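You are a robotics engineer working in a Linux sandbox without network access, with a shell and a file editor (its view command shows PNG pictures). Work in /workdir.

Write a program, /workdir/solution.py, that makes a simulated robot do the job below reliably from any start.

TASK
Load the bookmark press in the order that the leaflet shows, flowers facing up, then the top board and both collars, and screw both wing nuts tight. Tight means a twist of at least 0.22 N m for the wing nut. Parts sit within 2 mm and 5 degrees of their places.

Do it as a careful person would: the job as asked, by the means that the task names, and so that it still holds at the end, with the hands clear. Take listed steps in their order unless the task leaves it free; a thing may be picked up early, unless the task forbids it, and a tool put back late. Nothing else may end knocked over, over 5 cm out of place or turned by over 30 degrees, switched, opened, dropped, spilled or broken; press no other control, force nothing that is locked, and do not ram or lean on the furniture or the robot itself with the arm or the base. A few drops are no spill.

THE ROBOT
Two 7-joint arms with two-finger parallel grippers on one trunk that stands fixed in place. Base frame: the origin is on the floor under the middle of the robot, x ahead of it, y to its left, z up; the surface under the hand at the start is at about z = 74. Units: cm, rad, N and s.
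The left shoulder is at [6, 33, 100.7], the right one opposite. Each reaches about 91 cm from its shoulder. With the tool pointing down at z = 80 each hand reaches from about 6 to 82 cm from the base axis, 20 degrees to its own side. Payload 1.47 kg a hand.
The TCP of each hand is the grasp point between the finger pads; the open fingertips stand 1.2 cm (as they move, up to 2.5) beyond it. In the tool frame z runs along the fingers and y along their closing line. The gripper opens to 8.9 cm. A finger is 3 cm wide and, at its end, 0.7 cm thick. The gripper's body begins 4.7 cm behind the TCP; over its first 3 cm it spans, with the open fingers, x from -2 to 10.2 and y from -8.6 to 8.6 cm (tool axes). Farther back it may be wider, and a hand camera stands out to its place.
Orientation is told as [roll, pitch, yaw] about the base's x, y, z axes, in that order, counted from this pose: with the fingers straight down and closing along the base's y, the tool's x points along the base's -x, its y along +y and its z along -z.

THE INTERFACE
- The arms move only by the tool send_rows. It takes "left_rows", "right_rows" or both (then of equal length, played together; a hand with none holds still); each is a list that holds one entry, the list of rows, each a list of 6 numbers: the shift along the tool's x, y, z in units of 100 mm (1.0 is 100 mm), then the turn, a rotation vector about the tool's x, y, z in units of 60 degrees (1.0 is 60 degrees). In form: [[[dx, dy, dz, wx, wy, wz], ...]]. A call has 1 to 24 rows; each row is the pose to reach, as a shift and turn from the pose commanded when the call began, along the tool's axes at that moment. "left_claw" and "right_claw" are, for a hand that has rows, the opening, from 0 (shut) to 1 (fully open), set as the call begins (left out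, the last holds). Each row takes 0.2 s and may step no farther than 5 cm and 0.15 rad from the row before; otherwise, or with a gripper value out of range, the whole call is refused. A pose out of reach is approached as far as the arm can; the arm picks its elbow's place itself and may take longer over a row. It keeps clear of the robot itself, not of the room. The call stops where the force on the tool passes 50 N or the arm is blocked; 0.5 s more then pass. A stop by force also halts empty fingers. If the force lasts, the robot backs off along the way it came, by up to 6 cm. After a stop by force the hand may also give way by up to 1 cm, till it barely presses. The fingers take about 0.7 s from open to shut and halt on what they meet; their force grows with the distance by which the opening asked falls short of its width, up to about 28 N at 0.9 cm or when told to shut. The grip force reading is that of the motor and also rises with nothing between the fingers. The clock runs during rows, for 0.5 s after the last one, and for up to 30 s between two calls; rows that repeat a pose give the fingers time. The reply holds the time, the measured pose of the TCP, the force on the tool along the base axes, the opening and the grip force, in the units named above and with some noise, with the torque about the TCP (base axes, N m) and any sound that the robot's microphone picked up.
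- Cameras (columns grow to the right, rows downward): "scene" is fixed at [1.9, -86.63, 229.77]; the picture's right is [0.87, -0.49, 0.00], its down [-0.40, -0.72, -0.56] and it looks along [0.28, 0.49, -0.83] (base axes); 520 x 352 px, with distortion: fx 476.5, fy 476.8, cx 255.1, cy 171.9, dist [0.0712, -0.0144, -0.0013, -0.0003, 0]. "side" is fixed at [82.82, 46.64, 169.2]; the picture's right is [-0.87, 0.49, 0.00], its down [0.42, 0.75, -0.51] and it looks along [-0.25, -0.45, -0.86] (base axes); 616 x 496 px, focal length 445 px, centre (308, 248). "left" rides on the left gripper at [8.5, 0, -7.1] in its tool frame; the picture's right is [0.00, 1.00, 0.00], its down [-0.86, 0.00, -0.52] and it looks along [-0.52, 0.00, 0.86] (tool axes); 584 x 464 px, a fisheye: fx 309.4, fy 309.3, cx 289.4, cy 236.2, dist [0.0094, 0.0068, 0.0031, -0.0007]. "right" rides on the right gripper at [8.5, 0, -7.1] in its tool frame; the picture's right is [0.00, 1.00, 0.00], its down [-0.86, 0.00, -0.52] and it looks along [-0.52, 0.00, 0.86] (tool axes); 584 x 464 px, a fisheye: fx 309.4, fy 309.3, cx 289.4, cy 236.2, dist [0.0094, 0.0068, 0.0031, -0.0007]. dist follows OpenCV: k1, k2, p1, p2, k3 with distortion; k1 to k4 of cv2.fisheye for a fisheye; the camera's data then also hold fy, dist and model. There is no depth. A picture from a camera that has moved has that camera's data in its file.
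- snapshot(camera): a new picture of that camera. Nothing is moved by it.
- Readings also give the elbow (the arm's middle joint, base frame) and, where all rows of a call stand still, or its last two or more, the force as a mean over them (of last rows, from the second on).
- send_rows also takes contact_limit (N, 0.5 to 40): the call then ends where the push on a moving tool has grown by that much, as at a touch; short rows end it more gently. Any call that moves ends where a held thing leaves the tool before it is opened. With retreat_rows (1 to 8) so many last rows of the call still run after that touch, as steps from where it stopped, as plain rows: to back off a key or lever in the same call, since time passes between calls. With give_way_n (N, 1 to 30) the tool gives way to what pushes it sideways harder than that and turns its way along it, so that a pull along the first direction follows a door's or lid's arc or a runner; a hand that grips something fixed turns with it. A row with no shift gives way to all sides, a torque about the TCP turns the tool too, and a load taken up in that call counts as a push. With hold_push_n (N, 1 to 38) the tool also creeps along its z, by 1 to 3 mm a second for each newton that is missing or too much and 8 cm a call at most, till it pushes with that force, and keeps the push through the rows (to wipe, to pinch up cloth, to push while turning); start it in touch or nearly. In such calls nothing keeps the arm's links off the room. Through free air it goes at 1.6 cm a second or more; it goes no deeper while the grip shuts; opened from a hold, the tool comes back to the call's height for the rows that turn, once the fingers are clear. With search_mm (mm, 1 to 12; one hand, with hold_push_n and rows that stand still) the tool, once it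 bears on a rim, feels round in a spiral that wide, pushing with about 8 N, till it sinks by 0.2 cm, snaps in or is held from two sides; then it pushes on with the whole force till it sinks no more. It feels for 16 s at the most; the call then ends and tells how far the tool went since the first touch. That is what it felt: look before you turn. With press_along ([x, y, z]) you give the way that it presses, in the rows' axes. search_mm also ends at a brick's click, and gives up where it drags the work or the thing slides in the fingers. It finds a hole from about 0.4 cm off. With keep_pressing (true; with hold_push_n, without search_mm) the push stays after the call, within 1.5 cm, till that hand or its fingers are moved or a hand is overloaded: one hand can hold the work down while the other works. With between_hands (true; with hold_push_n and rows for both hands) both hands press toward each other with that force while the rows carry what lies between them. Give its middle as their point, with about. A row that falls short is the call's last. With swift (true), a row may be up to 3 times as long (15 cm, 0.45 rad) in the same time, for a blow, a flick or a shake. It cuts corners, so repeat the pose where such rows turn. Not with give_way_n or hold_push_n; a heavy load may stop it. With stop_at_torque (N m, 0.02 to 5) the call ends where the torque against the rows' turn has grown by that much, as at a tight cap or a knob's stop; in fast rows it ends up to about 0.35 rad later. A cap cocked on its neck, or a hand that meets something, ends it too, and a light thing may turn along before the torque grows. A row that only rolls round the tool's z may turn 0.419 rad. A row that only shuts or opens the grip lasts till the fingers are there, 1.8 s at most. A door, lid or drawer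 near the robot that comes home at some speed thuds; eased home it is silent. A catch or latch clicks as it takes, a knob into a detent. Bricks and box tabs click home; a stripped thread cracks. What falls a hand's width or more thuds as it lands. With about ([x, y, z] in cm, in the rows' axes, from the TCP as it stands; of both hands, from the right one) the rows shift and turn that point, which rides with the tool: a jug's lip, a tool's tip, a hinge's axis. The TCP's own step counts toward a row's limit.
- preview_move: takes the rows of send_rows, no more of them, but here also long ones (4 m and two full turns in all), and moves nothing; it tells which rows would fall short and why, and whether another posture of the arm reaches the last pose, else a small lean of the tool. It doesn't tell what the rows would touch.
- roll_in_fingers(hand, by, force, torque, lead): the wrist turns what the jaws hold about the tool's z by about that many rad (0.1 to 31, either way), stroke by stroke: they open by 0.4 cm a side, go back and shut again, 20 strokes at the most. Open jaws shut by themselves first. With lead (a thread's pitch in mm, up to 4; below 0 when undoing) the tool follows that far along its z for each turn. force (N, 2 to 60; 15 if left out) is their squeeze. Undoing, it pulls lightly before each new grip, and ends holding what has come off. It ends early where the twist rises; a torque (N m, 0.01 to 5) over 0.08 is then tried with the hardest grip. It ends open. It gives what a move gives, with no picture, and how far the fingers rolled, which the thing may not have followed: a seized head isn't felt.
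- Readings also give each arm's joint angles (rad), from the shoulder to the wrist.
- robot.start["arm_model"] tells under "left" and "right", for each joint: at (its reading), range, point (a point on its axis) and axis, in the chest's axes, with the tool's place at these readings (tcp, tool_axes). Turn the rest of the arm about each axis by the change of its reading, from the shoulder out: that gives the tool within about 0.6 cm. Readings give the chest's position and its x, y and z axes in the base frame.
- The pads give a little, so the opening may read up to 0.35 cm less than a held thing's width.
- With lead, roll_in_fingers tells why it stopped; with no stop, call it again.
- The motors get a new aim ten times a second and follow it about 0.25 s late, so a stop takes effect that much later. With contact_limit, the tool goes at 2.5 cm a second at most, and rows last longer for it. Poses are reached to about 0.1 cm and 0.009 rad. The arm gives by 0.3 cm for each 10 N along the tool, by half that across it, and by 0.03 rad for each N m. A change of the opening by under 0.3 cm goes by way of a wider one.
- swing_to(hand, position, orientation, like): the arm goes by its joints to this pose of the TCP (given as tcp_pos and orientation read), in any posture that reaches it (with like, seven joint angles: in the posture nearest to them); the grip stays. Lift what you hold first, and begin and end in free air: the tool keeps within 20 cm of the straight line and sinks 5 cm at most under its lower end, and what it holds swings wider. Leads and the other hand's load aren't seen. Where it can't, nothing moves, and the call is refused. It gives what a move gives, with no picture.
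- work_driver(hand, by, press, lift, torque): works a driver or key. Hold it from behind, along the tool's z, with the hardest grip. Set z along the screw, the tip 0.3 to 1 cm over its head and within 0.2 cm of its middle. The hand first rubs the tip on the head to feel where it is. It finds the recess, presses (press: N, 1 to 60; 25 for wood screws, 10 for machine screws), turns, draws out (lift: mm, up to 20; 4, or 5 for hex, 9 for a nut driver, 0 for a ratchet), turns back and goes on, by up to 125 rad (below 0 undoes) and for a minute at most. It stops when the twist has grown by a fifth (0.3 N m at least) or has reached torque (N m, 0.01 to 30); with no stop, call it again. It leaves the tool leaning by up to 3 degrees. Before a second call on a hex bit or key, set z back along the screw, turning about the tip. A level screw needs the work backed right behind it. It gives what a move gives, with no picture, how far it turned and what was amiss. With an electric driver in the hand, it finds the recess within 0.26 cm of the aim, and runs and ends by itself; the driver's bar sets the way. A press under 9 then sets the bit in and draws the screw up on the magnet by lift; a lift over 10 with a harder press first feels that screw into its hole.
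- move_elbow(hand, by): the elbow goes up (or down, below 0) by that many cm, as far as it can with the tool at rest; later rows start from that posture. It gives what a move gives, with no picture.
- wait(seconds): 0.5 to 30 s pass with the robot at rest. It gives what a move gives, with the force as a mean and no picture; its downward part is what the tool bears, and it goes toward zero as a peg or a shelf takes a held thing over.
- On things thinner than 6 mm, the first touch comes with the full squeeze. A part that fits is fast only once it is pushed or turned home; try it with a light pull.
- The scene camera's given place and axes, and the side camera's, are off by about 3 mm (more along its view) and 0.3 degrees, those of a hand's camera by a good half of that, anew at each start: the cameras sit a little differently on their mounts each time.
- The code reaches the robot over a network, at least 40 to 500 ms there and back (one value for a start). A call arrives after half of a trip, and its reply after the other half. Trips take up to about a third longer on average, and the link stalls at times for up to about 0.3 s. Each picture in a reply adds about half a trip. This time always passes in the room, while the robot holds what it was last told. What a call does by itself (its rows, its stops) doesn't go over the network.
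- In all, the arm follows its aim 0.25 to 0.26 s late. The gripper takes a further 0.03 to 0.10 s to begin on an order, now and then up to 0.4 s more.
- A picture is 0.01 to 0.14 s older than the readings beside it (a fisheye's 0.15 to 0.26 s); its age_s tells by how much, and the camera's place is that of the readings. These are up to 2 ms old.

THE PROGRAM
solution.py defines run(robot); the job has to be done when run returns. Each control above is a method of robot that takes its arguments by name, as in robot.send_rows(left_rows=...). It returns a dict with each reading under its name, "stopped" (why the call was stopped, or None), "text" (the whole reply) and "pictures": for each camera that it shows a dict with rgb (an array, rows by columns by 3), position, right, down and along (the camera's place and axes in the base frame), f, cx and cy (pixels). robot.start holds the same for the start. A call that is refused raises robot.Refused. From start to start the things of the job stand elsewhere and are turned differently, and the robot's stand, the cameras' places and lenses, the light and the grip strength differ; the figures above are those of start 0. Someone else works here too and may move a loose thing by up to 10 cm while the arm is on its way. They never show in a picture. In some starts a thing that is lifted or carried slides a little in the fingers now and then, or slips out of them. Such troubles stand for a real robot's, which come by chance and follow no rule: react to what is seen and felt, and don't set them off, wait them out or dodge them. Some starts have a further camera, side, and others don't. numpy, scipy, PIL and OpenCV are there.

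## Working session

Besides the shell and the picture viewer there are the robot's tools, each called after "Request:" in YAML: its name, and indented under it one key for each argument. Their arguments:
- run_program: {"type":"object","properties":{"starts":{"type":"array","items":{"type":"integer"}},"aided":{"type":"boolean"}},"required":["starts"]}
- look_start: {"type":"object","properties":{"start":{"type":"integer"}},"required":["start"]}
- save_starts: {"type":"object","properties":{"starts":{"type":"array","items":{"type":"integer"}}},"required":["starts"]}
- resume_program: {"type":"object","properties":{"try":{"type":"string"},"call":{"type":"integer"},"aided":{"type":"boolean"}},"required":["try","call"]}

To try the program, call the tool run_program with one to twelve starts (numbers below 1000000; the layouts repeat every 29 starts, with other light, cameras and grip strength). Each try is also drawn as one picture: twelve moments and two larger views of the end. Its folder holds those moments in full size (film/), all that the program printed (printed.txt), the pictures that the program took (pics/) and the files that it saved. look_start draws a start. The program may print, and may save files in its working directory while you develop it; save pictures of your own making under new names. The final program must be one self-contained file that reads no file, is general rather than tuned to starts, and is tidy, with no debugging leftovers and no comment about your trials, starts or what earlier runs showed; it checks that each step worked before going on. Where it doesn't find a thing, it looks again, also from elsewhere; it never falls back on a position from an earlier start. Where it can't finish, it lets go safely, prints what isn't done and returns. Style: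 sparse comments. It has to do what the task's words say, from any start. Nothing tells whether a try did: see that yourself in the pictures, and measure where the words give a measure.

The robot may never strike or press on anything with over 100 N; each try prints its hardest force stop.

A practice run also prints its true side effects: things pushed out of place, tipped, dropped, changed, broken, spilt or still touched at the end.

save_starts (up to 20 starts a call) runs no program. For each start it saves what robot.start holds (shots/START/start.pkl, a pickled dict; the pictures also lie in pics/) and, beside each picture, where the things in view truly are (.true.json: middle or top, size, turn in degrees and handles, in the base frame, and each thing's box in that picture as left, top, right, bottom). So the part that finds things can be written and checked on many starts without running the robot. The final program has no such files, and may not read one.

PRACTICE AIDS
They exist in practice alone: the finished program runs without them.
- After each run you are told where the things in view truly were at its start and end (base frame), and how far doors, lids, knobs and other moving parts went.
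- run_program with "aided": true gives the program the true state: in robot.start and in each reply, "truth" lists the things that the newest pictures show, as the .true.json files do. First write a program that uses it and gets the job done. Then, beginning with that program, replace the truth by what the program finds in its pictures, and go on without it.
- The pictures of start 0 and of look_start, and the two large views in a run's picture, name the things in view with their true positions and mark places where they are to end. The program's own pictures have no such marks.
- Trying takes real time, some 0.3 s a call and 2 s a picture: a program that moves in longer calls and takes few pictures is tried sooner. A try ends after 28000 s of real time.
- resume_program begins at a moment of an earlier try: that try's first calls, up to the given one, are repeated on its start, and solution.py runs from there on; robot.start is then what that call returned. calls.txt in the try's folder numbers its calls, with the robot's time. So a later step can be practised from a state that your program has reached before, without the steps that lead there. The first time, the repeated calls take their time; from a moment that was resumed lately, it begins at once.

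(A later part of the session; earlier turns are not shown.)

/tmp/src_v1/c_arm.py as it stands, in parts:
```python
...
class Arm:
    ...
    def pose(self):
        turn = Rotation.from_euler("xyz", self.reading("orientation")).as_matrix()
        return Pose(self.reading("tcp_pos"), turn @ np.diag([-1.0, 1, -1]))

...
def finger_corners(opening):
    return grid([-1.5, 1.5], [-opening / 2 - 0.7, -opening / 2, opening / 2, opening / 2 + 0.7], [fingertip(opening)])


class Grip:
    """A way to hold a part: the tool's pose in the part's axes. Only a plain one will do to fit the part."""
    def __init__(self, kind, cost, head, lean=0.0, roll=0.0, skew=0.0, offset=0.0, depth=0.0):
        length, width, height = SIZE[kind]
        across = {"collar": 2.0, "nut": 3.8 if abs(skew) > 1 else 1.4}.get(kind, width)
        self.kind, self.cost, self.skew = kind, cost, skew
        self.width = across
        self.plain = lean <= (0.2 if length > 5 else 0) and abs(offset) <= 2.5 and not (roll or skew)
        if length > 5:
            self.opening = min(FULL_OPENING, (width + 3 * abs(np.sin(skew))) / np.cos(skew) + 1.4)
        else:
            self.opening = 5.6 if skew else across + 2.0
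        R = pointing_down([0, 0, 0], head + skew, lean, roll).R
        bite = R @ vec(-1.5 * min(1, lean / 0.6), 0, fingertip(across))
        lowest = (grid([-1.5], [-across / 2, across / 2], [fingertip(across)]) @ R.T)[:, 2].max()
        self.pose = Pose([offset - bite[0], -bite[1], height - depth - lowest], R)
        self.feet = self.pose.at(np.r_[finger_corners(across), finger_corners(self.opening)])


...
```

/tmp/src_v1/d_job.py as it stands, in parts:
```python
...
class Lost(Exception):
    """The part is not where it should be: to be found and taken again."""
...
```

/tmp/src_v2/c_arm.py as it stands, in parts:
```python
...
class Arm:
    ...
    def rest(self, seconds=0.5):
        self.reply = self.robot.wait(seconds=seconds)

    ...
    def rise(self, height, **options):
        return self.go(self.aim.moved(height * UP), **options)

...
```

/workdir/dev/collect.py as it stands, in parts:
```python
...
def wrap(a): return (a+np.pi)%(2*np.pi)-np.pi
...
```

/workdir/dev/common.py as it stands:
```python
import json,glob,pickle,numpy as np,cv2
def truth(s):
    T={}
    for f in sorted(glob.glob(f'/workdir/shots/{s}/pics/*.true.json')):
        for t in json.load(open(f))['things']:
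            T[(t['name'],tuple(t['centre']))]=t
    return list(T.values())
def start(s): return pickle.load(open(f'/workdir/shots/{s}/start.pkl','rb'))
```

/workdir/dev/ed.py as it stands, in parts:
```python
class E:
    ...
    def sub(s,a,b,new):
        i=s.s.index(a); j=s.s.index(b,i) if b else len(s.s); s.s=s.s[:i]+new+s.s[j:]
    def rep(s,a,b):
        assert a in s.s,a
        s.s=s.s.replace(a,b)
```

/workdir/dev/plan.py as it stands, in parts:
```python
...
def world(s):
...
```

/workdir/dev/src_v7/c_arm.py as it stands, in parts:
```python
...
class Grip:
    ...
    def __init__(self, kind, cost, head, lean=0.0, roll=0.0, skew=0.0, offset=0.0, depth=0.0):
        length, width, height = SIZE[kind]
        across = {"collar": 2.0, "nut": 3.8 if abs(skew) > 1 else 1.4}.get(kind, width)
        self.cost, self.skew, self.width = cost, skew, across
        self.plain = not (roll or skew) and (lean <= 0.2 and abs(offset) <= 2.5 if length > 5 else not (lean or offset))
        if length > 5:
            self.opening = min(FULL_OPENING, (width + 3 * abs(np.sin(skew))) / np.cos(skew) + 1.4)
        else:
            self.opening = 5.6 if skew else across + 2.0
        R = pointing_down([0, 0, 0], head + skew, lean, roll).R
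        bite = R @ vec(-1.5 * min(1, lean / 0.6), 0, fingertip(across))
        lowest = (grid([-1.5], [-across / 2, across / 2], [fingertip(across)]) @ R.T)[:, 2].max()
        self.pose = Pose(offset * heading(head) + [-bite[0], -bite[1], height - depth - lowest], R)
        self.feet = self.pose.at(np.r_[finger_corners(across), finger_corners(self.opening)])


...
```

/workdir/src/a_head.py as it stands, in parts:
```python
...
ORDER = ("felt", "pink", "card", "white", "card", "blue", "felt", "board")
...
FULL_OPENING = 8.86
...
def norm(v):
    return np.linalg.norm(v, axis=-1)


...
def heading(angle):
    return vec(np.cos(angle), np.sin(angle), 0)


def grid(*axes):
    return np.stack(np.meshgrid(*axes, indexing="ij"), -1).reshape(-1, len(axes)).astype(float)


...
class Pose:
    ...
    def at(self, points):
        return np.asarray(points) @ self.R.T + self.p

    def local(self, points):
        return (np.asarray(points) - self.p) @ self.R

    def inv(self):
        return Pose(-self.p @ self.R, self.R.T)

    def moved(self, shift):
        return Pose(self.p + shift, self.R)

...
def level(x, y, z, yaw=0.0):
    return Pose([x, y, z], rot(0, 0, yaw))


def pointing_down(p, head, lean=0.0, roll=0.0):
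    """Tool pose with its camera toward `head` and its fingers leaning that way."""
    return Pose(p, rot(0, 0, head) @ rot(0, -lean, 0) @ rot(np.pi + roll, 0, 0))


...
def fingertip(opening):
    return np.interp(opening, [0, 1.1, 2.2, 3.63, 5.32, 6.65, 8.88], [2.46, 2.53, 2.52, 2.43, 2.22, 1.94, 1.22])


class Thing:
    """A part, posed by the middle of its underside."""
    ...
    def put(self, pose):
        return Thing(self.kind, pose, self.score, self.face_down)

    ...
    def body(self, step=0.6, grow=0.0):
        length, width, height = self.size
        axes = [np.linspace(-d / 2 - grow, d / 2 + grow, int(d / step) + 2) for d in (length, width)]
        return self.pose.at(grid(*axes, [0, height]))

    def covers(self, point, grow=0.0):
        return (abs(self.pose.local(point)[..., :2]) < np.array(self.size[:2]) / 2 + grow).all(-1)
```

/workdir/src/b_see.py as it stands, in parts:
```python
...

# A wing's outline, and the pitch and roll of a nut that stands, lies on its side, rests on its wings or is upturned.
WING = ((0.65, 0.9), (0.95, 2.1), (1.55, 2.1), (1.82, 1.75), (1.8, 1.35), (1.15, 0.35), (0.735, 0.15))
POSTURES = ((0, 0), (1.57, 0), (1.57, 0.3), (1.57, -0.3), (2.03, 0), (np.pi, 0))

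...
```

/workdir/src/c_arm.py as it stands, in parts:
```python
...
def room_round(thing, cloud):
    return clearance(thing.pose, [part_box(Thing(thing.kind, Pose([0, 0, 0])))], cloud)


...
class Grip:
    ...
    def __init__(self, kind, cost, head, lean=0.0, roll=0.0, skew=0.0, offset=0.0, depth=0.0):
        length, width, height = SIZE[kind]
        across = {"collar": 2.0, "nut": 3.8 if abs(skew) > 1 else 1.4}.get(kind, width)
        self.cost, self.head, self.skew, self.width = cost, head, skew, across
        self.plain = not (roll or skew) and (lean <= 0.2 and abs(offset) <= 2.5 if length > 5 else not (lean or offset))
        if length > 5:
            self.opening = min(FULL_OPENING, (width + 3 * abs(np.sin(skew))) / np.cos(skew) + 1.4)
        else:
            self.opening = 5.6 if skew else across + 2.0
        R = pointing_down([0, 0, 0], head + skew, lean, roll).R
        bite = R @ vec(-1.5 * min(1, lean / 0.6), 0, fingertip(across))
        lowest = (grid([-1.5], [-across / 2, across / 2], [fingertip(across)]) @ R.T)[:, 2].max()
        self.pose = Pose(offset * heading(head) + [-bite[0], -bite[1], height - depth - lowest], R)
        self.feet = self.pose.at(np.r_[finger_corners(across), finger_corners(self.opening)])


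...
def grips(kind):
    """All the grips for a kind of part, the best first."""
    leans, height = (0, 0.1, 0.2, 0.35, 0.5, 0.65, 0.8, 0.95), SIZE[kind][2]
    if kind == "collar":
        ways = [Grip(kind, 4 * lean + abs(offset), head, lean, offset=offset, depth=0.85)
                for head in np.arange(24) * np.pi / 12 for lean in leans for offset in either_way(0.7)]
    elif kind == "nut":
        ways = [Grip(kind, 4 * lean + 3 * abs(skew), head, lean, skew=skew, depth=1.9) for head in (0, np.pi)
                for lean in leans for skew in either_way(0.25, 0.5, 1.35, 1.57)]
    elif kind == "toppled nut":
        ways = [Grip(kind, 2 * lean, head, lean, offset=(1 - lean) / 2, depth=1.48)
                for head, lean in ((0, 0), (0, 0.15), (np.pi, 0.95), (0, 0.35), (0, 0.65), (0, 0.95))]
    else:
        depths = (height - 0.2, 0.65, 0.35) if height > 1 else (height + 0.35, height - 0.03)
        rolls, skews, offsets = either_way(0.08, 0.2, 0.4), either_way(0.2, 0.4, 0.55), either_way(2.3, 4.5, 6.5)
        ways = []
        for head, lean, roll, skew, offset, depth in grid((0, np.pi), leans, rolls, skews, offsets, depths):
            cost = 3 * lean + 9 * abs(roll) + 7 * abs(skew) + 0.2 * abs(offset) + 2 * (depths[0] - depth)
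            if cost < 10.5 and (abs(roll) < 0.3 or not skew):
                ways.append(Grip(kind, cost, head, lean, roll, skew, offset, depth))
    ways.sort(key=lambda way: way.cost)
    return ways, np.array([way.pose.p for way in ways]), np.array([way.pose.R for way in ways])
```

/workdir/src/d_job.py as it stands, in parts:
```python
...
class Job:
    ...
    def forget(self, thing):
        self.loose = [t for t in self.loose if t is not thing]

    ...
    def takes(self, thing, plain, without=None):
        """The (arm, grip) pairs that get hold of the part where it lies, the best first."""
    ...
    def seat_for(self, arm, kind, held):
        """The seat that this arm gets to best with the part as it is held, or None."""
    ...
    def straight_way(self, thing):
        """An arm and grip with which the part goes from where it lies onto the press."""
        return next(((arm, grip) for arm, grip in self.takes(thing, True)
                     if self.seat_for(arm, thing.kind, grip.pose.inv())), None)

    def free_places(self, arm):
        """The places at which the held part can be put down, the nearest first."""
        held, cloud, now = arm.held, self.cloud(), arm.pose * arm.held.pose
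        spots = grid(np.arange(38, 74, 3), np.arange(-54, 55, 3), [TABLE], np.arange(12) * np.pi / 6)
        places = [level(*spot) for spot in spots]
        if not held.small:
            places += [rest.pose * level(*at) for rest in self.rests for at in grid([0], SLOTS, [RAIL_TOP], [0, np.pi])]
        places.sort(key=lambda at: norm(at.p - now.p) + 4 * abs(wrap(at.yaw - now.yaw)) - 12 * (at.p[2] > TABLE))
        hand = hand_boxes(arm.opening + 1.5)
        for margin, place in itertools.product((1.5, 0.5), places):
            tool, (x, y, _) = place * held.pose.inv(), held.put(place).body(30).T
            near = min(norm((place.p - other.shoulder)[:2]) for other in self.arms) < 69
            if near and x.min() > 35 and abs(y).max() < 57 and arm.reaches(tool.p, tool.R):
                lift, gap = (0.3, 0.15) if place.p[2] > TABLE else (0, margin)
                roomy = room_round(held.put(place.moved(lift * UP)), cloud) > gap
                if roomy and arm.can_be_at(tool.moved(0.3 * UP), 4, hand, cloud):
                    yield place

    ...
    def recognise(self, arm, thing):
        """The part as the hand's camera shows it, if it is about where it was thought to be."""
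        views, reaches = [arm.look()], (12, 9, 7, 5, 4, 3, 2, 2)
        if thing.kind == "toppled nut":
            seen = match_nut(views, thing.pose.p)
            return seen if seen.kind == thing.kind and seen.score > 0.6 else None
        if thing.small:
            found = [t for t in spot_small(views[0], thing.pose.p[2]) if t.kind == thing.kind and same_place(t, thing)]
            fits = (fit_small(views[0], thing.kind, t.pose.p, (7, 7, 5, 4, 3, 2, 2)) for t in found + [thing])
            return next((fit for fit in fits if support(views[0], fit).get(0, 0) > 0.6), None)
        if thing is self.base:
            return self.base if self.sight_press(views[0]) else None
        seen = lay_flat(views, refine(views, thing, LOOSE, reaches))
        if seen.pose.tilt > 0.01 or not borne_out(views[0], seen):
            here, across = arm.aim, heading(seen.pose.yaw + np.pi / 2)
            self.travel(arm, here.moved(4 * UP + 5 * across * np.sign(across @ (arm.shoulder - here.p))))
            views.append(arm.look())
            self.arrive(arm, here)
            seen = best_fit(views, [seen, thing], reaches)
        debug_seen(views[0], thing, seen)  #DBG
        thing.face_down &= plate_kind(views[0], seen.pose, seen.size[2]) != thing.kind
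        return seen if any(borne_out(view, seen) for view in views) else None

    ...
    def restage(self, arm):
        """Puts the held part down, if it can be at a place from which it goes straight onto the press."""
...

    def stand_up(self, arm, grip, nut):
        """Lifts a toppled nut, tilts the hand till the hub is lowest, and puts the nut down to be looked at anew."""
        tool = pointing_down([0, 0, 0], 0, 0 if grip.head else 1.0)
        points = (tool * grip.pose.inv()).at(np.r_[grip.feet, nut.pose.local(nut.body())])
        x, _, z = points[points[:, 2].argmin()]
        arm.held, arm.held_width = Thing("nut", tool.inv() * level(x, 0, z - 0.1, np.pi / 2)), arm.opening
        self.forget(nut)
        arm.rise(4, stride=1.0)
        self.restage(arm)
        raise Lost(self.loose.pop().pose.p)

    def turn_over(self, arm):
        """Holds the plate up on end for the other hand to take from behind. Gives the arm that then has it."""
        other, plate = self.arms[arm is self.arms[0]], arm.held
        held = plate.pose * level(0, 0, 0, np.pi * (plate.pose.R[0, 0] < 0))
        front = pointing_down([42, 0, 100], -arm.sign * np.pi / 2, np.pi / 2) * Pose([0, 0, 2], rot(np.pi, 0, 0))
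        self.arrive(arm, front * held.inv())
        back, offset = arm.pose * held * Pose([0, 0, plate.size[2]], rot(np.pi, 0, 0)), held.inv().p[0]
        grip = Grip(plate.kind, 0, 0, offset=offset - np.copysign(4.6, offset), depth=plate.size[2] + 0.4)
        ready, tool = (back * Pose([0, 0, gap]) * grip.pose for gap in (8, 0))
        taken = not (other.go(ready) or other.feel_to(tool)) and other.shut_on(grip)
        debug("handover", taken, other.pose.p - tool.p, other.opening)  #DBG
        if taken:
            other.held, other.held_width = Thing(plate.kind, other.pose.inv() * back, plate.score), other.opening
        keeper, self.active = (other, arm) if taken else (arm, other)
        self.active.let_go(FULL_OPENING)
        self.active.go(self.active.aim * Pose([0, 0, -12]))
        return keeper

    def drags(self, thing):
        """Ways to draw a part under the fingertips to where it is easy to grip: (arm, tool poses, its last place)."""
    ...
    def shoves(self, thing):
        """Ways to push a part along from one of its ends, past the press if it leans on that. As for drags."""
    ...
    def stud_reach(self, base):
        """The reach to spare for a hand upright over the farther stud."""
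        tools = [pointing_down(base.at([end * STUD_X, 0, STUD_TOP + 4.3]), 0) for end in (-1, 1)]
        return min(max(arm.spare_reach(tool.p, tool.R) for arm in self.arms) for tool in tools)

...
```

```bash
cd /workdir; grep -a " thing \(rest\|base\|nut\|collar\)" runs/024_start413/log.txt runs/024_start418/log.txt | cut -c1-120; grep -a "match" runs/024_start418/log.txt | awk '$0 ~ /nut \[ ?7[12]\.[0-9 ]* +2/' | head -3; for d in runs/01[4-9]_* runs/02[0-3]_*; do if ! grep -aqs INJECT $d/log.txt; then grep -aH "Not done" $d/printed.txt | cut -c1-170; fi; done; grep -a "TRUTH\|INJECT\|LOST\|searched\|shove\|drag\|fetch\|restage\| thing" runs/024_start421/log.txt | cut -c1-170 | head -50
```

```text
runs/024_start413/log.txt:[31]  thing collar [60.093 21.842 74.   ] yaw 0 tilt 0.0 4.231
runs/024_start413/log.txt:[31]  thing collar [80.949  3.305 74.   ] yaw -0 tilt 0.0 3.189
runs/024_start413/log.txt:[31]  thing nut [52.94  21.683 74.   ] yaw 148 tilt 0.0 3.620
runs/024_start413/log.txt:[31]  thing nut [74.69  13.522 74.   ] yaw 168 tilt 0.0 2.414
runs/024_start413/log.txt:[31]  thing rest [ 62.341 -20.161  74.   ] yaw 67 tilt 0.0 8.000
runs/024_start413/log.txt:[31]  thing rest [65.376 36.617 74.   ] yaw 84 tilt 0.0 7.000
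runs/024_start413/log.txt:[31]  thing base [57.654  8.839 73.997] yaw 155 tilt 0.0 5.848
runs/024_start418/log.txt:[31]  thing collar [ 70.986 -18.819  74.   ] yaw 0 tilt 0.0 2.862
runs/024_start418/log.txt:[31]  thing nut [62.912 -3.334 74.   ] yaw 160 tilt 0.0 6.323
runs/024_start418/log.txt:[31]  thing nut [43.903  1.791 74.   ] yaw 135 tilt 0.0 3.765
runs/024_start418/log.txt:[31]  thing collar [ 84.505 -30.88   74.   ] yaw -0 tilt 0.0 2.504
runs/024_start418/log.txt:[31]  thing rest [ 54.755 -33.674  74.   ] yaw 70 tilt 0.0 8.000
runs/024_start418/log.txt:[31]  thing rest [56.1   27.389 74.   ] yaw 77 tilt 0.0 7.000
runs/024_start418/log.txt:[31]  thing base [53.372 -1.292 73.993] yaw 95 tilt 0.0 3.837
[673] match [72. 26. 74.] toppled nut [72.  25.4 74. ] 2.932 0.713 (3.141592653589793, 0, 2)
[911] match [71.75 25.   74.  ] toppled nut [71.95 25.2  74.  ] 2.932 0.698 (3.141592653589793, 0, 2)
[929] match [71.75 25.   74.  ] toppled nut [72.05 25.4  74.  ] 2.932 0.704 (3.141592653589793, 0, 2)
runs/014_start42/printed.txt:Not done: felt, board, collar, collar, nut, nut (the felt lies where no grip gets it)
runs/014_start43/printed.txt:Not done: nut, nut (a wing nut has not stayed on its stud)
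runs/014_start44/printed.txt:Not done: nut, nut (a wing nut has not stayed on its stud)
runs/015_start51/printed.txt:Not done: board, collar, collar, nut, nut (the board lies where no grip gets it)
runs/015_start58/printed.txt:Not done: felt, pink, card, white, card, blue, felt, board, collar, collar, nut, nut (the nut could not be gripped)
runs/015_start60/printed.txt:Not done: felt, pink, card, white, card, blue, felt, board, collar, collar, nut, nut (the nut could not be gripped)
runs/015_start62/printed.txt:Not done: felt, pink, card, white, card, blue, felt, board, collar, collar, nut, nut (the nut could not be gripped)
runs/015_start65/printed.txt:Not done: board, collar, collar, nut, nut (no board is to be seen)
runs/015_start66/printed.txt:Not done: felt, pink, card, white, card, blue, felt, board, collar, collar, nut, nut (the nut could not be gripped)
runs/015_start68/printed.txt:Not done: felt, pink, card, white, card, blue, felt, board, collar, collar, nut, nut (the nut could not be gripped)
runs/015_start70/printed.txt:Not done: felt, pink, card, white, card, blue, felt, board, collar, collar, nut, nut (the nut could not be gripped)
runs/015_start71/printed.txt:Not done: board, collar, collar, nut, nut (the board would not go on)
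runs/016_start123/printed.txt:Not done: board, collar, collar, nut, nut (the board would not go on)
runs/016_start125/printed.txt:Not done:  (a wing nut would not tighten)
runs/020_start247/printed.txt:Not done: collar, collar, nut, nut (test ends)
runs/020_start252/printed.txt:Not done: collar, collar, nut, nut (test ends)
runs/021_start320/printed.txt:Not done: nut (the nut would not go on)
runs/023_start404/printed.txt:Not done: white, card, blue, felt, board, collar, collar, nut, nut (the white lies where no grip gets it)
[31]  thing white [53.319 25.347 75.204] yaw 75 tilt 0.1 4.774
[31]  thing blue [ 43.991 -33.765  75.209] yaw 89 tilt 0.0 4.000
[31]  thing pink [ 52.189 -33.911  75.203] yaw 89 tilt 0.1 5.964
[31]  thing felt [61.245 23.25  75.187] yaw 75 tilt 0.1 3.920
[31]  thing board [69.142 21.138 75.191] yaw 75 tilt 0.1 4.838
[31]  thing card [ 60.391 -34.087  75.186] yaw 89 tilt 0.0 2.966
[31]  thing felt [ 68.634 -34.232  75.208] yaw 89 tilt 0.1 3.782
[31]  thing collar [ 70.925 -16.252  74.   ] yaw -0 tilt 0.0 2.805
[31]  thing collar [55.747 -2.676 74.   ] yaw 0 tilt 0.0 5.830
[31]  thing nut [62.984 -8.154 74.   ] yaw 125 tilt 0.0 4.492
[31]  thing nut [48.827  7.104 74.   ] yaw 60 tilt 0.0 2.809
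[31]  thing rest [ 56.289 -34.001  74.   ] yaw 89 tilt 0.0 8.000
[31]  thing rest [57.281 24.292 74.   ] yaw 75 tilt 0.1 6.340
[31]  thing base [38.295 -4.008 73.995] yaw 3 tilt 0.0 4.493
[31] fetch felt [ 68.634 -34.232  75.208] right True cost 0.000 skew 0.000 [-0.    -0.     1.885]
[34] TRUTH [('pad', [61.3, 23.3, 75.4], -105), ('pad', [68.6, -34.2, 75.4], -91)]
[40] TRUTH [('pad', [61.3, 23.3, 75.4], -105), ('pad', [68.6, -34.3, 78.0], -91)]
[41] INJECT felt [39.92  -0.142 81.9  ] base [1.837 3.771 7.905] mode 2
[42] LOST felt [39.92  -0.142 81.9  ]
[44] TRUTH [('pad', [61.3, 23.3, 75.4], -105), ('pad', [40.0, 0.1, 75.4], 1)]
[48] searched felt [('felt', array([61.245, 23.25 , 75.187]), 0.0, 3.92), ('felt', array([39.949, -0.069, 75.128]), 0.38, 0.93)]
[48] fetch felt [39.949 -0.069 75.128] right False cost 1.780 skew 0.000 [-0.026 -0.179  2.19 ]
[60] TRUTH [('pad', [61.3, 23.3, 75.4], -105), ('pad', [40.1, 0.0, 77.9], 1)]
[60] restage [45.396 27.46  75.198]
[63] TRUTH [('pad', [61.3, 23.3, 75.4], -105), ('pad', [45.5, 27.4, 77.7], -105)]
[68] fetch felt [61.245 23.25  75.187] left True cost 0.000 skew 0.000 [0.    0.    1.885]
[71] TRUTH [('pad', [61.3, 23.3, 75.4], -105), ('pad', [45.5, 27.5, 75.8], -105)]
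[77] TRUTH [('pad', [61.3, 23.3, 77.9], -105), ('pad', [45.5, 27.5, 75.8], -105)]
[79] TRUTH [('pad', [38.3, -4.0, 82.5], -177), ('pad', [45.5, 27.5, 75.8], -105)]
[81] TRUTH [('pad', [38.4, -4.0, 80.0], -177), ('pad', [45.5, 27.5, 75.8], -105)]
[85] TRUTH [('pad', [38.4, -4.0, 75.8], -177), ('pad', [45.5, 27.5, 75.8], -105)]
[85] fetch pink [ 52.189 -33.911  75.203] right True cost 0.000 skew 0.000 [-0.    -0.     1.885]
[88] TRUTH [('ter', [52.2, -33.9, 75.3], -91)]
[94] TRUTH [('ter', [52.2, -34.0, 77.9], -91)]
[95] INJECT pink [34.949 -0.391 81.9  ] base [-3.1    3.831  7.9  ] mode 1
[96] LOST pink [34.949 -0.391 81.9  ]
[98] TRUTH [('ter', [35.1, 0.5, 75.3], 3)]
[102] searched pink [('pink', array([35.04 ,  0.409, 75.162]), 0.47, 0.98)]
[102] shove pink [35.04   0.409 75.162] 0.466 10.000 -1.000 0.350 0.000 -1.570 left [45.026  0.944 74.   ]
[113] LOST pink [45.026  0.944 74.   ]
[115] TRUTH [('ter', [44.4, 1.9, 74.1], 3)]
[119] searched pink [('pink', array([44.392,  1.886, 73.995]), 0.0, 0.88)]
[119] drag pink [44.392  1.886 73.995] 0.001 -6.000 5.000 2.356 0.000 0 0.500 right [34.865  5.099 74.   ] 0.054
[130] LOST pink [34.865  5.099 74.   ]
[134] TRUTH [('ter', [40.1, 4.3, 74.1], 1)]
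[138] searched pink [('pink', array([40.074,  4.277, 73.986]), 0.0, 0.99)]
[138] fetch pink [40.074  4.277 73.986] left True cost 0.760 skew 0.000 [0.    0.    2.265]
[146] TRUTH [('ter', [40.1, 4.3, 76.7], 1)]
[148] TRUTH [('ter', [38.3, -3.9, 82.5], 3)]
[150] TRUTH [('ter', [38.3, -4.1, 79.9], 3)]
```

View /workdir/runs/024_start413/film.png

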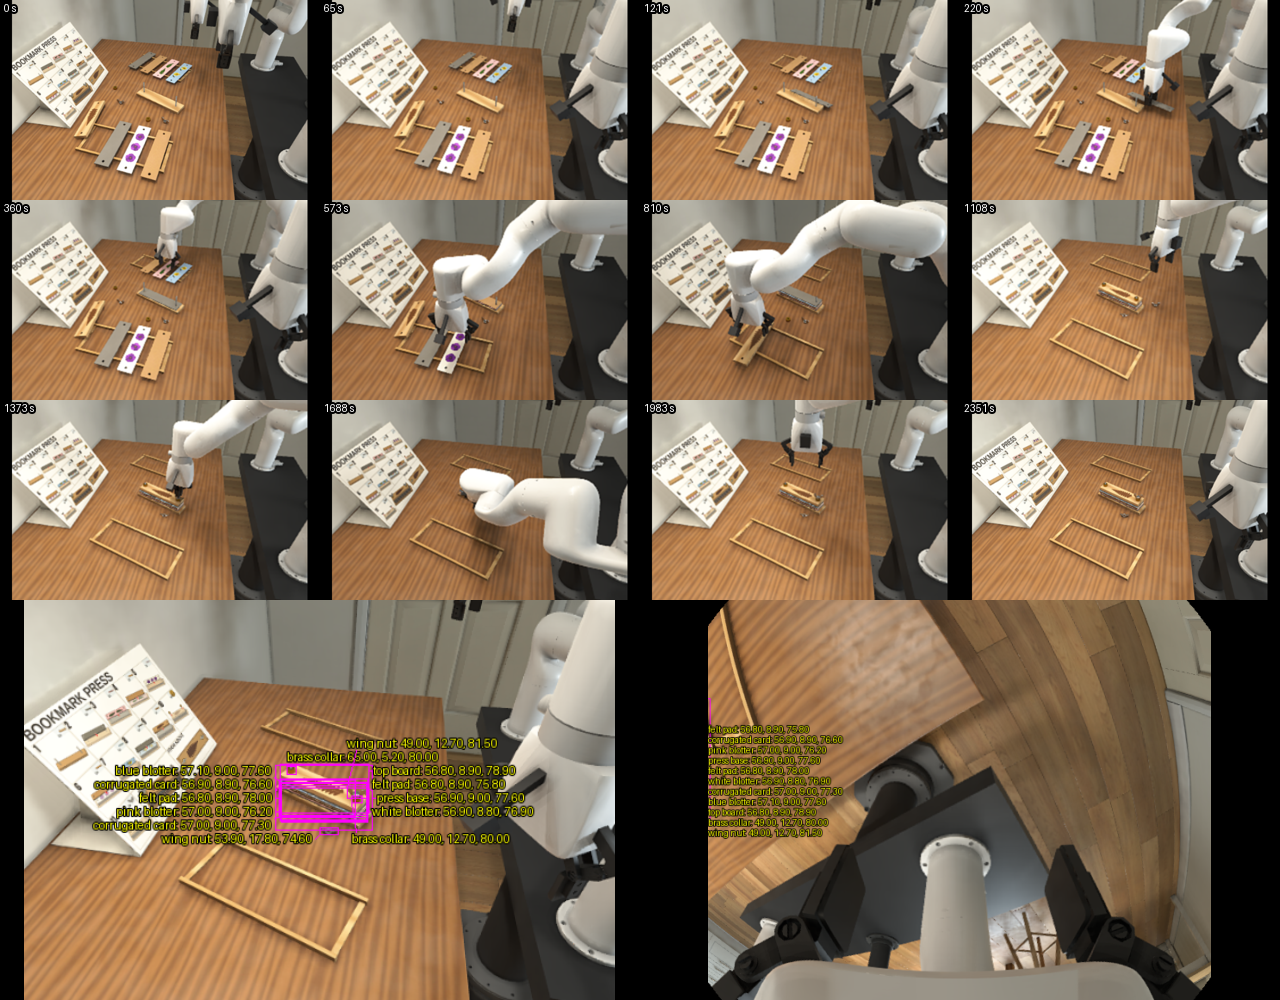

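```bash
cd /workdir; grep -a "TRUTH\|LOST\|searched\|shove\|drag\|fetch\|restage" runs/021_start320/log.txt | awk -F'[][]' '$2>=370' | cut -c1-220 | head -20; cat dev/looks.py; cat dev/plan.py | head -40; cat dev/cover.py; ls shots | wc -l; df -h /workdir | tail -1
```

```text
[374] fetch nut [39.354  4.278 74.   ] left True cost 0.000 skew 0.000 [-0.    -0.     2.727]
[384] LOST nut [53.463 10.309 85.505]
[416] searched nut [(array([44.455,  3.144, 74.   ]), np.float64(3.5311350570122276e-05), np.float32(0.6042672))]
[416] fetch nut [44.455  3.144 74.   ] left True cost 0.000 skew 0.000 [-0.    -0.     2.727]
[419] LOST nut [44.455  3.144 74.   ]
[425] searched nut [(array([45.656,  5.751, 74.   ]), np.float64(5.6139028713724214e-05), np.float32(0.55890054))]
[425] fetch nut [45.656  5.751 74.   ] left True cost 0.000 skew 0.000 [-0.    -0.     2.727]
[427] LOST nut [45.656  5.751 74.   ]
[458] searched nut [(array([44.459,  3.076, 74.   ]), np.float64(5.2276633348461844e-05), np.float32(0.6241877)), (array([45.54 ,  5.821, 74.   ]), np.float64(1.7982454370495433e-05), np.float32(0.61102015))]
[458] drag nut [44.459  3.076 74.   ] 0.000 0.000 3.000 3.534 0.000 0.350 0.000 left [41.687  1.928 74.   ] 1.893
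[461] LOST nut [44.459  3.076 74.   ]
[492] searched nut [(array([44.455,  3.105, 74.   ]), np.float64(4.561808642719957e-05), np.float32(0.59632295)), (array([45.603,  5.816, 74.   ]), np.float64(2.0241460051286014e-06), np.float32(0.58060026))]
[492] drag nut [44.455  3.105 74.   ] 0.000 0.000 3.000 3.534 0.000 0.350 0.000 left [41.683  1.957 74.   ] 1.887
[495] LOST nut [44.455  3.105 74.   ]
[527] searched nut [(array([45.53 ,  5.804, 74.   ]), np.float64(1.1395131435236027e-05), np.float32(0.6267768)), (array([44.463,  3.02 , 74.   ]), np.float64(1.7592220281752393e-05), np.float32(0.5959941))]
[527] fetch nut [45.53   5.804 74.   ] right False cost 2.150 skew 0.250 [-0.043 -0.011  3.088]
[529] LOST nut [45.53   5.804 74.   ]
[562] searched nut [(array([44.466,  3.172, 74.   ]), np.float64(2.5330930927458597e-05), np.float32(0.5971368)), (array([45.591,  5.815, 74.   ]), np.float64(5.8664893223132347e-05), np.float32(0.590678))]
[562] fetch nut [44.466  3.172 74.   ] left False cost 4.850 skew -1.350 [-0.003  0.011  2.859]
[566] LOST nut [44.466  3.172 74.   ]
import sys; sys.path.insert(0,'/workdir/dev')
from data import *
import json,os
def looks(run):
    run=glob.glob(f'/workdir/runs/{run}*')[0]
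    L=pickle.load(open(run+'/looks.pkl','rb')); P=sorted(glob.glob(run+'/pics/*.png')); P=P[len(P)-len(L):]
    final={l[1]:l[5] for l in L}
    def get(c,fix=None):
        i=int(np.argmin([abs(l[0]-c) for l in L])); l=L[i]; j=json.load(open(P[i][:-4]+'.json'))
        j['rgb']=cv2.imread(P[i])[...,::-1]
        v=View(j,final[l[1]].copy() if fix is None else fix,Pose(l[2],l[3]),l[4]); v.call=l[0]; v.opening=l[4]; return v
    get.calls=[l[0] for l in L]; get.dir=run
    return get
def crop(v,ths,centre,half=45,k=5,load=0):
    im=draw(v,ths,k,load); c=((v.pixel(centre)+.5)*k).astype(int); h=half*k
    im=cv2.copyMakeBorder(im,h,h,h,h,cv2.BORDER_CONSTANT); c=np.clip(c,0,[im.shape[1]-2*h,im.shape[0]-2*h]); im=im[c[1]:c[1]+2*h,c[0]:c[0]+2*h].copy()
    cv2.putText(im,str(getattr(v,'call','')),(4,16),0,.55,(0,0,255),2); return im
def sheet(ims,n=4,name='a'):
    ims=list(ims)
    while len(ims)%n: ims.append(0*ims[0])
    cv2.imwrite(f'/workdir/view/{name}.png',np.vstack([np.hstack(ims[i:i+n]) for i in range(0,len(ims),n)]))
import sys; sys.path.insert(0,'/workdir/dev')
from data import *
from common import truth, start
import types,time,itertools
S.debug=lambda *a:None
def world(s):
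    tr=truth(s); rb=types.SimpleNamespace(start=start(s)); job=Job(rb)
    T=things(tr); job.base=[t for t in T if t.kind=='base'][0]; job.loose=[t for t in T if t.kind!='base']
    for t in job.loose: t.score=2
    job.rests=[Thing('rest',level(*t['centre'][:2],74,np.radians(t['yaw']))) for t in tr if t['name']=='layer rest']
    L=[t for t in tr if t['name']=='leaflet']
    job.leaflet=level(L[0]['centre'][0]-9.65,L[0]['centre'][1],74) if L else None
    job.active=job.arms[0]
    return job
if __name__=='__main__':
  for s in (map(int,sys.argv[1:]) if sys.argv[1:] else range(29)):
    job=world(s); t0=time.time(); out=[]
    studs=[job.base.pose.at([e*STUD_X,0,STUD_TOP+4.2]) for e in (-1,1)]
    sp=[max(a.spare_reach(p,pointing_down(p,0).R) for a in job.arms) for p in studs]
    for kind in ORDER+('collar','collar','nut','nut'):
        parts=[t for t in job.loose if t.kind==kind]
        if not parts: out.append(kind+':unseen')
        else:
            pl=[(job.straight_way(t),t) for t in parts]; ok=[p for p in pl if p[0]]
            if ok:
                (a,g),t=ok[0]
                if g.cost>0: out.append('%s:c%.1f'%(kind,g.cost))
            else:
                pl=[(next(job.takes(t,False),None),t) for t in parts]; ok=[p for p in pl if p[0]]; t=parts[0]
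                if not ok: out.append(kind+':NOGRIP')
                else:
                    (a,g),t=ok[0]; a.held=Thing(kind,g.pose.inv()); T=t.pose*g.pose
                    a.reply=dict(a.reply); a.reply[a.side+'_tcp_pos']=T.p; a.reply[a.side+'_orientation']=Rotation.from_matrix(T.R@np.diag([-1.,1,-1])).as_euler('xyz'); a.reply[a.side+'_opening']=g.width
                    job.loose.remove(t); p=next((q for q in itertools.islice(job.free_places(a),300) if job.straight_way(Thing(kind,q))),None); job.loose.append(t); a.held=None
                    out.append('%s:re(c%.1f sk%.1f %s)'%(kind,g.cost,g.skew,'ok' if p else 'NOPLACE'))
            job.loose.remove(t)
        if kind in ('collar','nut'):
            e=min(job.on_stud,key=lambda e:len(job.on_stud[e])); job.on_stud[e].append(kind)
        else: job.layers.append(kind)
    print(s,'%.0fs'%(time.time()-t0),job.base.pose.p[:2],'%.0f'%np.degrees(job.base.pose.yaw),'stud spare',np.round(sp,1),'L' if job.leaflet else '-',' '.join(out),flush=True)
import sys; sys.path.insert(0,'/workdir/dev')
from plan import *
def cases(n=3):
  for s in range(29):
    rng=np.random.default_rng(s)
    for k in range(n):
        job=world(s); stage=int(rng.integers(0,8))
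        if job.stud_reach(job.base.pose)<1.2: 
            b=job.base.pose
            for d in range(1,10):
                job.base.pose=b.moved(-d*heading(np.arctan2(b.p[1]-np.sign(b.p[1])*33,b.p[0]-6)))
                if job.stud_reach(job.base.pose)>2: break
        for kind in ORDER[:stage+1]:
            ps=[t for t in job.loose if t.kind==kind]
            if ps: job.loose.remove(ps[int(rng.integers(len(ps)))])
        job.layers=list(ORDER[:stage]); kind=ORDER[stage]; h=job.top-74
        for _ in range(20):
            side=rng.choice([-1,1]); tilt=np.arcsin(min(h/5.2*rng.uniform(1,1.25),.85)); 
            foot=2.6+h/np.tan(tilt)
            pose=job.base.pose*level(0,0,0,np.pi*(side<0))*Pose([rng.uniform(-5,5),-foot,0],rot(tilt,0,0))*Pose([0,2.6,0])
            w=Thing(kind,pose,1)
            if not Thing(kind,level(*pose.p[:2],74,pose.yaw)).covers(job.cloud(press=False)).any(): break
        else: continue
        job.loose.append(w); yield s,stage,job,w
if __name__=='__main__':
    tot=ok=0
    for s,stage,job,w in cases():
        t0=time.time(); sh=next(job.shoves(w),None); g=next(job.takes(w,False),None)
        tot+=1; ok+=bool(sh)
        if not sh: print(s,stage,w.pose.p,'%.0f'%np.degrees(w.pose.yaw),'tilt %.2f'%w.pose.tilt,'grip',g and round(g[1].cost,1),'%.1fs'%(time.time()-t0),flush=True)
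    print(ok,tot)
29
/dev/vda        252G  2.1G   80G   3% /
```

```bash
cd /workdir; cat dev/ed.py; cat dev/data.py | head -30; cat dev/build.py; python - <<'EOF'
import sys; sys.path.insert(0,'/workdir/dev')
from ed import E
with E('src/c_arm.py') as e:
    e.rep('''        self.cost, self.head, self.skew, self.width = cost, head, skew, across
        self.plain = not (roll or skew) and (lean <= 0.2 and abs(offset) <= 2.5 if length > 5 else not (lean or offset))
        if length > 5:
            self.opening = min(FULL_OPENING, (width + 3 * abs(np.sin(skew))) / np.cos(skew) + 1.4)
        else:
            self.opening = 5.6 if skew else across + 2.0
''','''        self.cost, self.skew, self.width = cost, skew, across
        if length > 5:
            self.plain = not (roll or skew) and lean <= 0.2 and abs(offset) <= 2.5
            self.opening = min(FULL_OPENING, (width + 3 * abs(np.sin(skew))) / np.cos(skew) + 1.4)
        else:
            self.plain = lean < 0 if kind == "toppled nut" else not (skew or lean or offset)
            self.opening = 5.6 if skew else across + 2.0
''')
    e.rep('''        lowest = (grid([-1.5], [-across / 2, across / 2], [fingertip(across)]) @ R.T)[:, 2].max()
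''','''        lowest = max(min(R[2] @ [x, y, fingertip(across)] for x in (-1.5, 1.5)) for y in (-across / 2, across / 2))
''')
    e.rep('''        ways = [Grip(kind, 2 * lean, head, lean, offset=(1 - lean) / 2, depth=1.48)
                for head, lean in ((0, 0), (0, 0.15), (np.pi, 0.95), (0, 0.35), (0, 0.65), (0, 0.95))]
''','''        ways = [Grip(kind, 2 * abs(lean), head, lean, depth=1.48)
                for head, lean in np.r_[[[0, -0.35]], grid((0, np.pi), leans[:4])]]
''')
with E('src/b_see.py') as e:
    e.rep('''a nut that stands, lies on its side, rests on its wings or is upturned.''','''a nut that stands, lies on its side or rests on its wings.''')
    e.rep(''', (2.03, 0), (np.pi, 0))''',''', (2.03, 0))''')
with E('src/d_job.py') as e:
    e.rep('''        """An arm and grip with which the part goes from where it lies onto the press."""
        return next(((arm, grip) for arm, grip in self.takes(thing, True)
                     if self.seat_for(arm, thing.kind, grip.pose.inv())), None)
''','''        """An arm and grip with which the part goes from where it lies onto the press, or a toppled nut is stood up."""
        return next(((arm, grip) for arm, grip in self.takes(thing, True)
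                     if thing.kind == "toppled nut" or self.seat_for(arm, thing.kind, grip.pose.inv())), None)
''')
    e.rep('''        if not held.small:
            places += [rest.pose''','''        all_known = len(self.layers) + sum(not t.small for t in self.loose) + 1 >= len(ORDER)
        if all_known and not held.small:
            places += [rest.pose''')
    e.rep('''            return seen if seen.kind == thing.kind and seen.score > 0.6 else None
''','''            return thing if seen.score > 0.45 and norm(seen.pose.p - thing.pose.p) < 0.7 else None
''')
    e.sub('''    def stand_up(self''','''    def turn_over(self''','''    def stand_up(self, arm, grip, nut):
        """Puts a toppled nut down to be looked at anew: on its hub if the hand can tilt so far, else more handily."""
        arm.held, arm.held_width = nut.put(grip.pose.inv()), arm.opening
        if grip.plain:
            tool = pointing_down([0, 0, 0], 0, 1.1)
            x, z = (tool * arm.held.pose).p[0], tool.at(finger_corners(arm.opening))[:, 2].min()
            arm.held = Thing("nut", tool.inv() * level(x, 0, z - 0.1, np.pi / 2))
        self.forget(nut)
        arm.rise(4, stride=1.0)
        self.restage(arm)
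        raise Lost(self.loose.pop().pose.p)

''')
EOF
grep -n -A14 "def stand_up" src/d_job.py; grep -a " thing base\|base after\|searched nut" runs/024_start416/log.txt | cut -c1-200; tail -3 runs/024_start416/printed.txt; grep -a "match\|TRUTH" runs/024_start41[28]/log.txt runs/024_start422/log.txt | grep -a "match" | awk '{print}' | wc -l
```

```text
class E:
    def __init__(s,p): s.p='/workdir/'+p; s.s=open(s.p).read()
    def __enter__(s): return s
    def __exit__(s,t,*a):
        if not t: open(s.p,'w').write(s.s)
    def sub(s,a,b,new):
        i=s.s.index(a); j=s.s.index(b,i) if b else len(s.s); s.s=s.s[:i]+new+s.s[j:]
    def rep(s,a,b):
        assert a in s.s,a
        s.s=s.s.replace(a,b)
import sys,pickle,numpy as np,cv2,glob,importlib.util,types
sys.path.insert(0,'/workdir/dev')
S=types.ModuleType('S'); exec(compile(''.join(open(f).read() for f in sorted(glob.glob('/workdir/src/*.py'))),'src','exec'),S.__dict__)
globals().update({k:v for k,v in S.__dict__.items() if not k.startswith('__')})
np.set_printoptions(precision=2,suppress=True,linewidth=170)
NAMES={'press base':'base','felt pad':'felt','pink blotter':'pink','white blotter':'white','blue blotter':'blue','corrugated card':'card','top board':'board','brass collar':'collar','wing nut':'nut'}
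def tool(r,h): return Pose(r[h+'_tcp_pos'],Rotation.from_euler('xyz',r[h+'_orientation']).as_matrix()@np.diag([-1.,1,-1]))
def things(tr):
    out=[]
    for t in tr:
        if t['name'] in NAMES:
            k=NAMES[t['name']]; z=t['foot_top_z'][0]
            if k=='board': z=t['centre'][2]-.6
            th=Thing(k,level(*t['centre'][:2],z,np.radians(t['yaw']))); th.t=t; out.append(th)
    return out
def load(s,run='006'):
    D=pickle.load(open(glob.glob(f'/workdir/runs/{run}_start{s}/D.pkl')[0],'rb')); fix={'left':np.zeros(6),'right':np.zeros(6)}; V=[]
    for d in D:
        v=View(d['pic'],fix[d['h']],tool(d['r'],d['h']),d['r'][d['h']+'_opening']); v.tag=d['tag']; v.h=d['h']; v.truth=things(d['truth']); V.append(v)
    return V,fix
def draw(v,ths,k=2,load=0):
    im=cv2.resize(v.rgb[...,::-1].astype(np.uint8),None,fx=k,fy=k,interpolation=cv2.INTER_CUBIC)
    cs,_=cv2.findContours(cv2.resize(v.free,None,fx=k,fy=k,interpolation=cv2.INTER_NEAREST),cv2.RETR_LIST,cv2.CHAIN_APPROX_SIMPLE); cv2.drawContours(im,cs,-1,(255,128,0),1)
    for t in ths:
        P,e,_,_=match_edges(v,t,3)
        for u,x in zip(v.pixel(P),e): cv2.circle(im,tuple(int(a) for a in ((u+.5)*k-.5)*8),8,(0,255,0) if abs(x)<1.1 else (0,0,255),-1,cv2.LINE_AA,3)
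    return im
def loadcal(s):
    V,fix=load(s); f,T=pickle.load(open(f'/tmp/cal{s}.pkl','rb'))
    for h in fix: fix[h][:]=f[h]
import sys,glob,re
src=''.join(open(f).read() for f in sorted(glob.glob('/workdir/src/*.py')))
if 'final' in sys.argv:
    src=''.join(l for l in src.splitlines(True) if '#DBG' not in l).replace('debug_start(Job(robot))','Job(robot)')
    assert 'debug' not in src
else:
    src+=open('/workdir/dev/debug.py').read()
    for f in sys.argv[1:]: src+='\n'+open(f).read()
open('/workdir/solution.py','w').write(src); compile(src,'s','exec'); print(src.count('\n'),'lines')
421:    def stand_up(self, arm, grip, nut):
422-        """Puts a toppled nut down to be looked at anew: on its hub if the hand can tilt so far, else more handily."""
423-        arm.held, arm.held_width = nut.put(grip.pose.inv()), arm.opening
424-        if grip.plain:
425-            tool = pointing_down([0, 0, 0], 0, 1.1)
426-            x, z = (tool * arm.held.pose).p[0], tool.at(finger_corners(arm.opening))[:, 2].min()
427-            arm.held = Thing("nut", tool.inv() * level(x, 0, z - 0.1, np.pi / 2))
428-        self.forget(nut)
429-        arm.rise(4, stride=1.0)
430-        self.restage(arm)
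431-        raise Lost(self.loose.pop().pose.p)
432-
433-    def turn_over(self, arm):
434-        """Holds the plate up on end for the other hand to take from behind. Gives the arm that then has it."""
435-        other, plate = self.arms[arm is self.arms[0]], arm.held
[31]  thing base [55.169 10.368 73.995] yaw 7 tilt 0.0 4.741
[412] searched nut [('nut', array([52.451, 18.672, 74.   ]), 0.0, 4.15), ('toppled nut', array([64.6 , -3.05, 74.  ]), 0.0, 0.82), ('nut', array([51.9 , 20.15, 74.  ]), 0.0, 0.73)]
[432] searched nut [('nut', array([52.451, 18.672, 74.   ]), 0.0, 4.15), ('nut', array([61.5, -5.9, 74. ]), 0.0, 0.77), ('nut', array([51.8 , 20.15, 74.  ]), 0.0, 0.76)]
[488] searched nut [('nut', array([52.02 , 19.815, 73.999]), 0.0, 0.86), ('toppled nut', array([56.95,  5.9 , 74.  ]), 0.0, 0.74)]
[632] base after [55.208  8.244 74.   ] 3.803
Not done: nut (the nut lies where no grip gets it)
460
```

```bash
cd /workdir; cat > dev/cover2.py <<'EOF'
import sys; sys.path.insert(0,'/workdir/dev')
from plan import *
import collections
def cases(n=6):
  for s in range(29):
    rng=np.random.default_rng(s)
    for k in range(n):
        job=world(s)
        if job.stud_reach(job.base.pose)<1.2:
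            b=job.base.pose
            for d in range(1,10):
                job.base.pose=b.moved(-d*heading(np.arctan2(b.p[1]-np.sign(b.p[1])*33,b.p[0]-6)))
                if job.stud_reach(job.base.pose)>2: break
        job.layers=list(ORDER); kind=('collar','nut','toppled nut')[k%3]
        job.loose=[t for t in job.loose if t.small]
        if kind!='collar':
            job.loose=[t for t in job.loose if t.kind=='nut'][:1]; job.on_stud={-1:['collar'],1:['collar']}
        else: job.loose.remove([t for t in job.loose if t.kind=='collar'][0])
        cloud=job.cloud(); where='press' if k<3 else 'rest'
        near=job.base.body() if k<3 else np.concatenate([r.body() for r in job.rests])
        for _ in range(3000):
            p=job.base.pose.p+rng.uniform(3,26)*heading(rng.uniform(0,6.28)); w=Thing(kind,level(*p,rng.uniform(0,6.28)),1)
            if 0.02<room_round(w,cloud)<1.5 and room_round(w,near)<1.5 and not job.base.covers(p) and p[0]>28: break
        else: continue
        job.loose.append(w); yield s,where,job,w
if __name__=='__main__':
    C=collections.Counter()
    for s,where,job,w in cases():
        t0=time.time()
        r='grip' if next(job.takes(w,False),None) else 'drag' if next(job.drags(w),None) else 'shove' if next(job.shoves(w),None) else 'NONE'
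        C[where,w.kind,r]+=1
        if r=='NONE': print(s,where,w.kind,w.pose.p,job.base.pose.local(w.pose.p),'%.0f'%np.degrees(wrap(w.pose.yaw-job.base.pose.yaw)),'base %.0f'%np.degrees(job.base.pose.yaw),'%.1fs'%(time.time()-t0),flush=True)
    for k in sorted(C): print(k,C[k])
EOF
time python dev/cover2.py
```

```text
('press', 'collar', 'drag') 2
('press', 'collar', 'grip') 27
('press', 'nut', 'drag') 3
('press', 'nut', 'grip') 25
('press', 'nut', 'shove') 1
('press', 'toppled nut', 'drag') 23
('press', 'toppled nut', 'grip') 6
('rest', 'collar', 'drag') 1
('rest', 'collar', 'grip') 28
('rest', 'nut', 'drag') 3
('rest', 'nut', 'grip') 26
('rest', 'toppled nut', 'drag') 22
('rest', 'toppled nut', 'grip') 7
real	0m30.135s
user	0m30.043s
sys	0m0.143s
```

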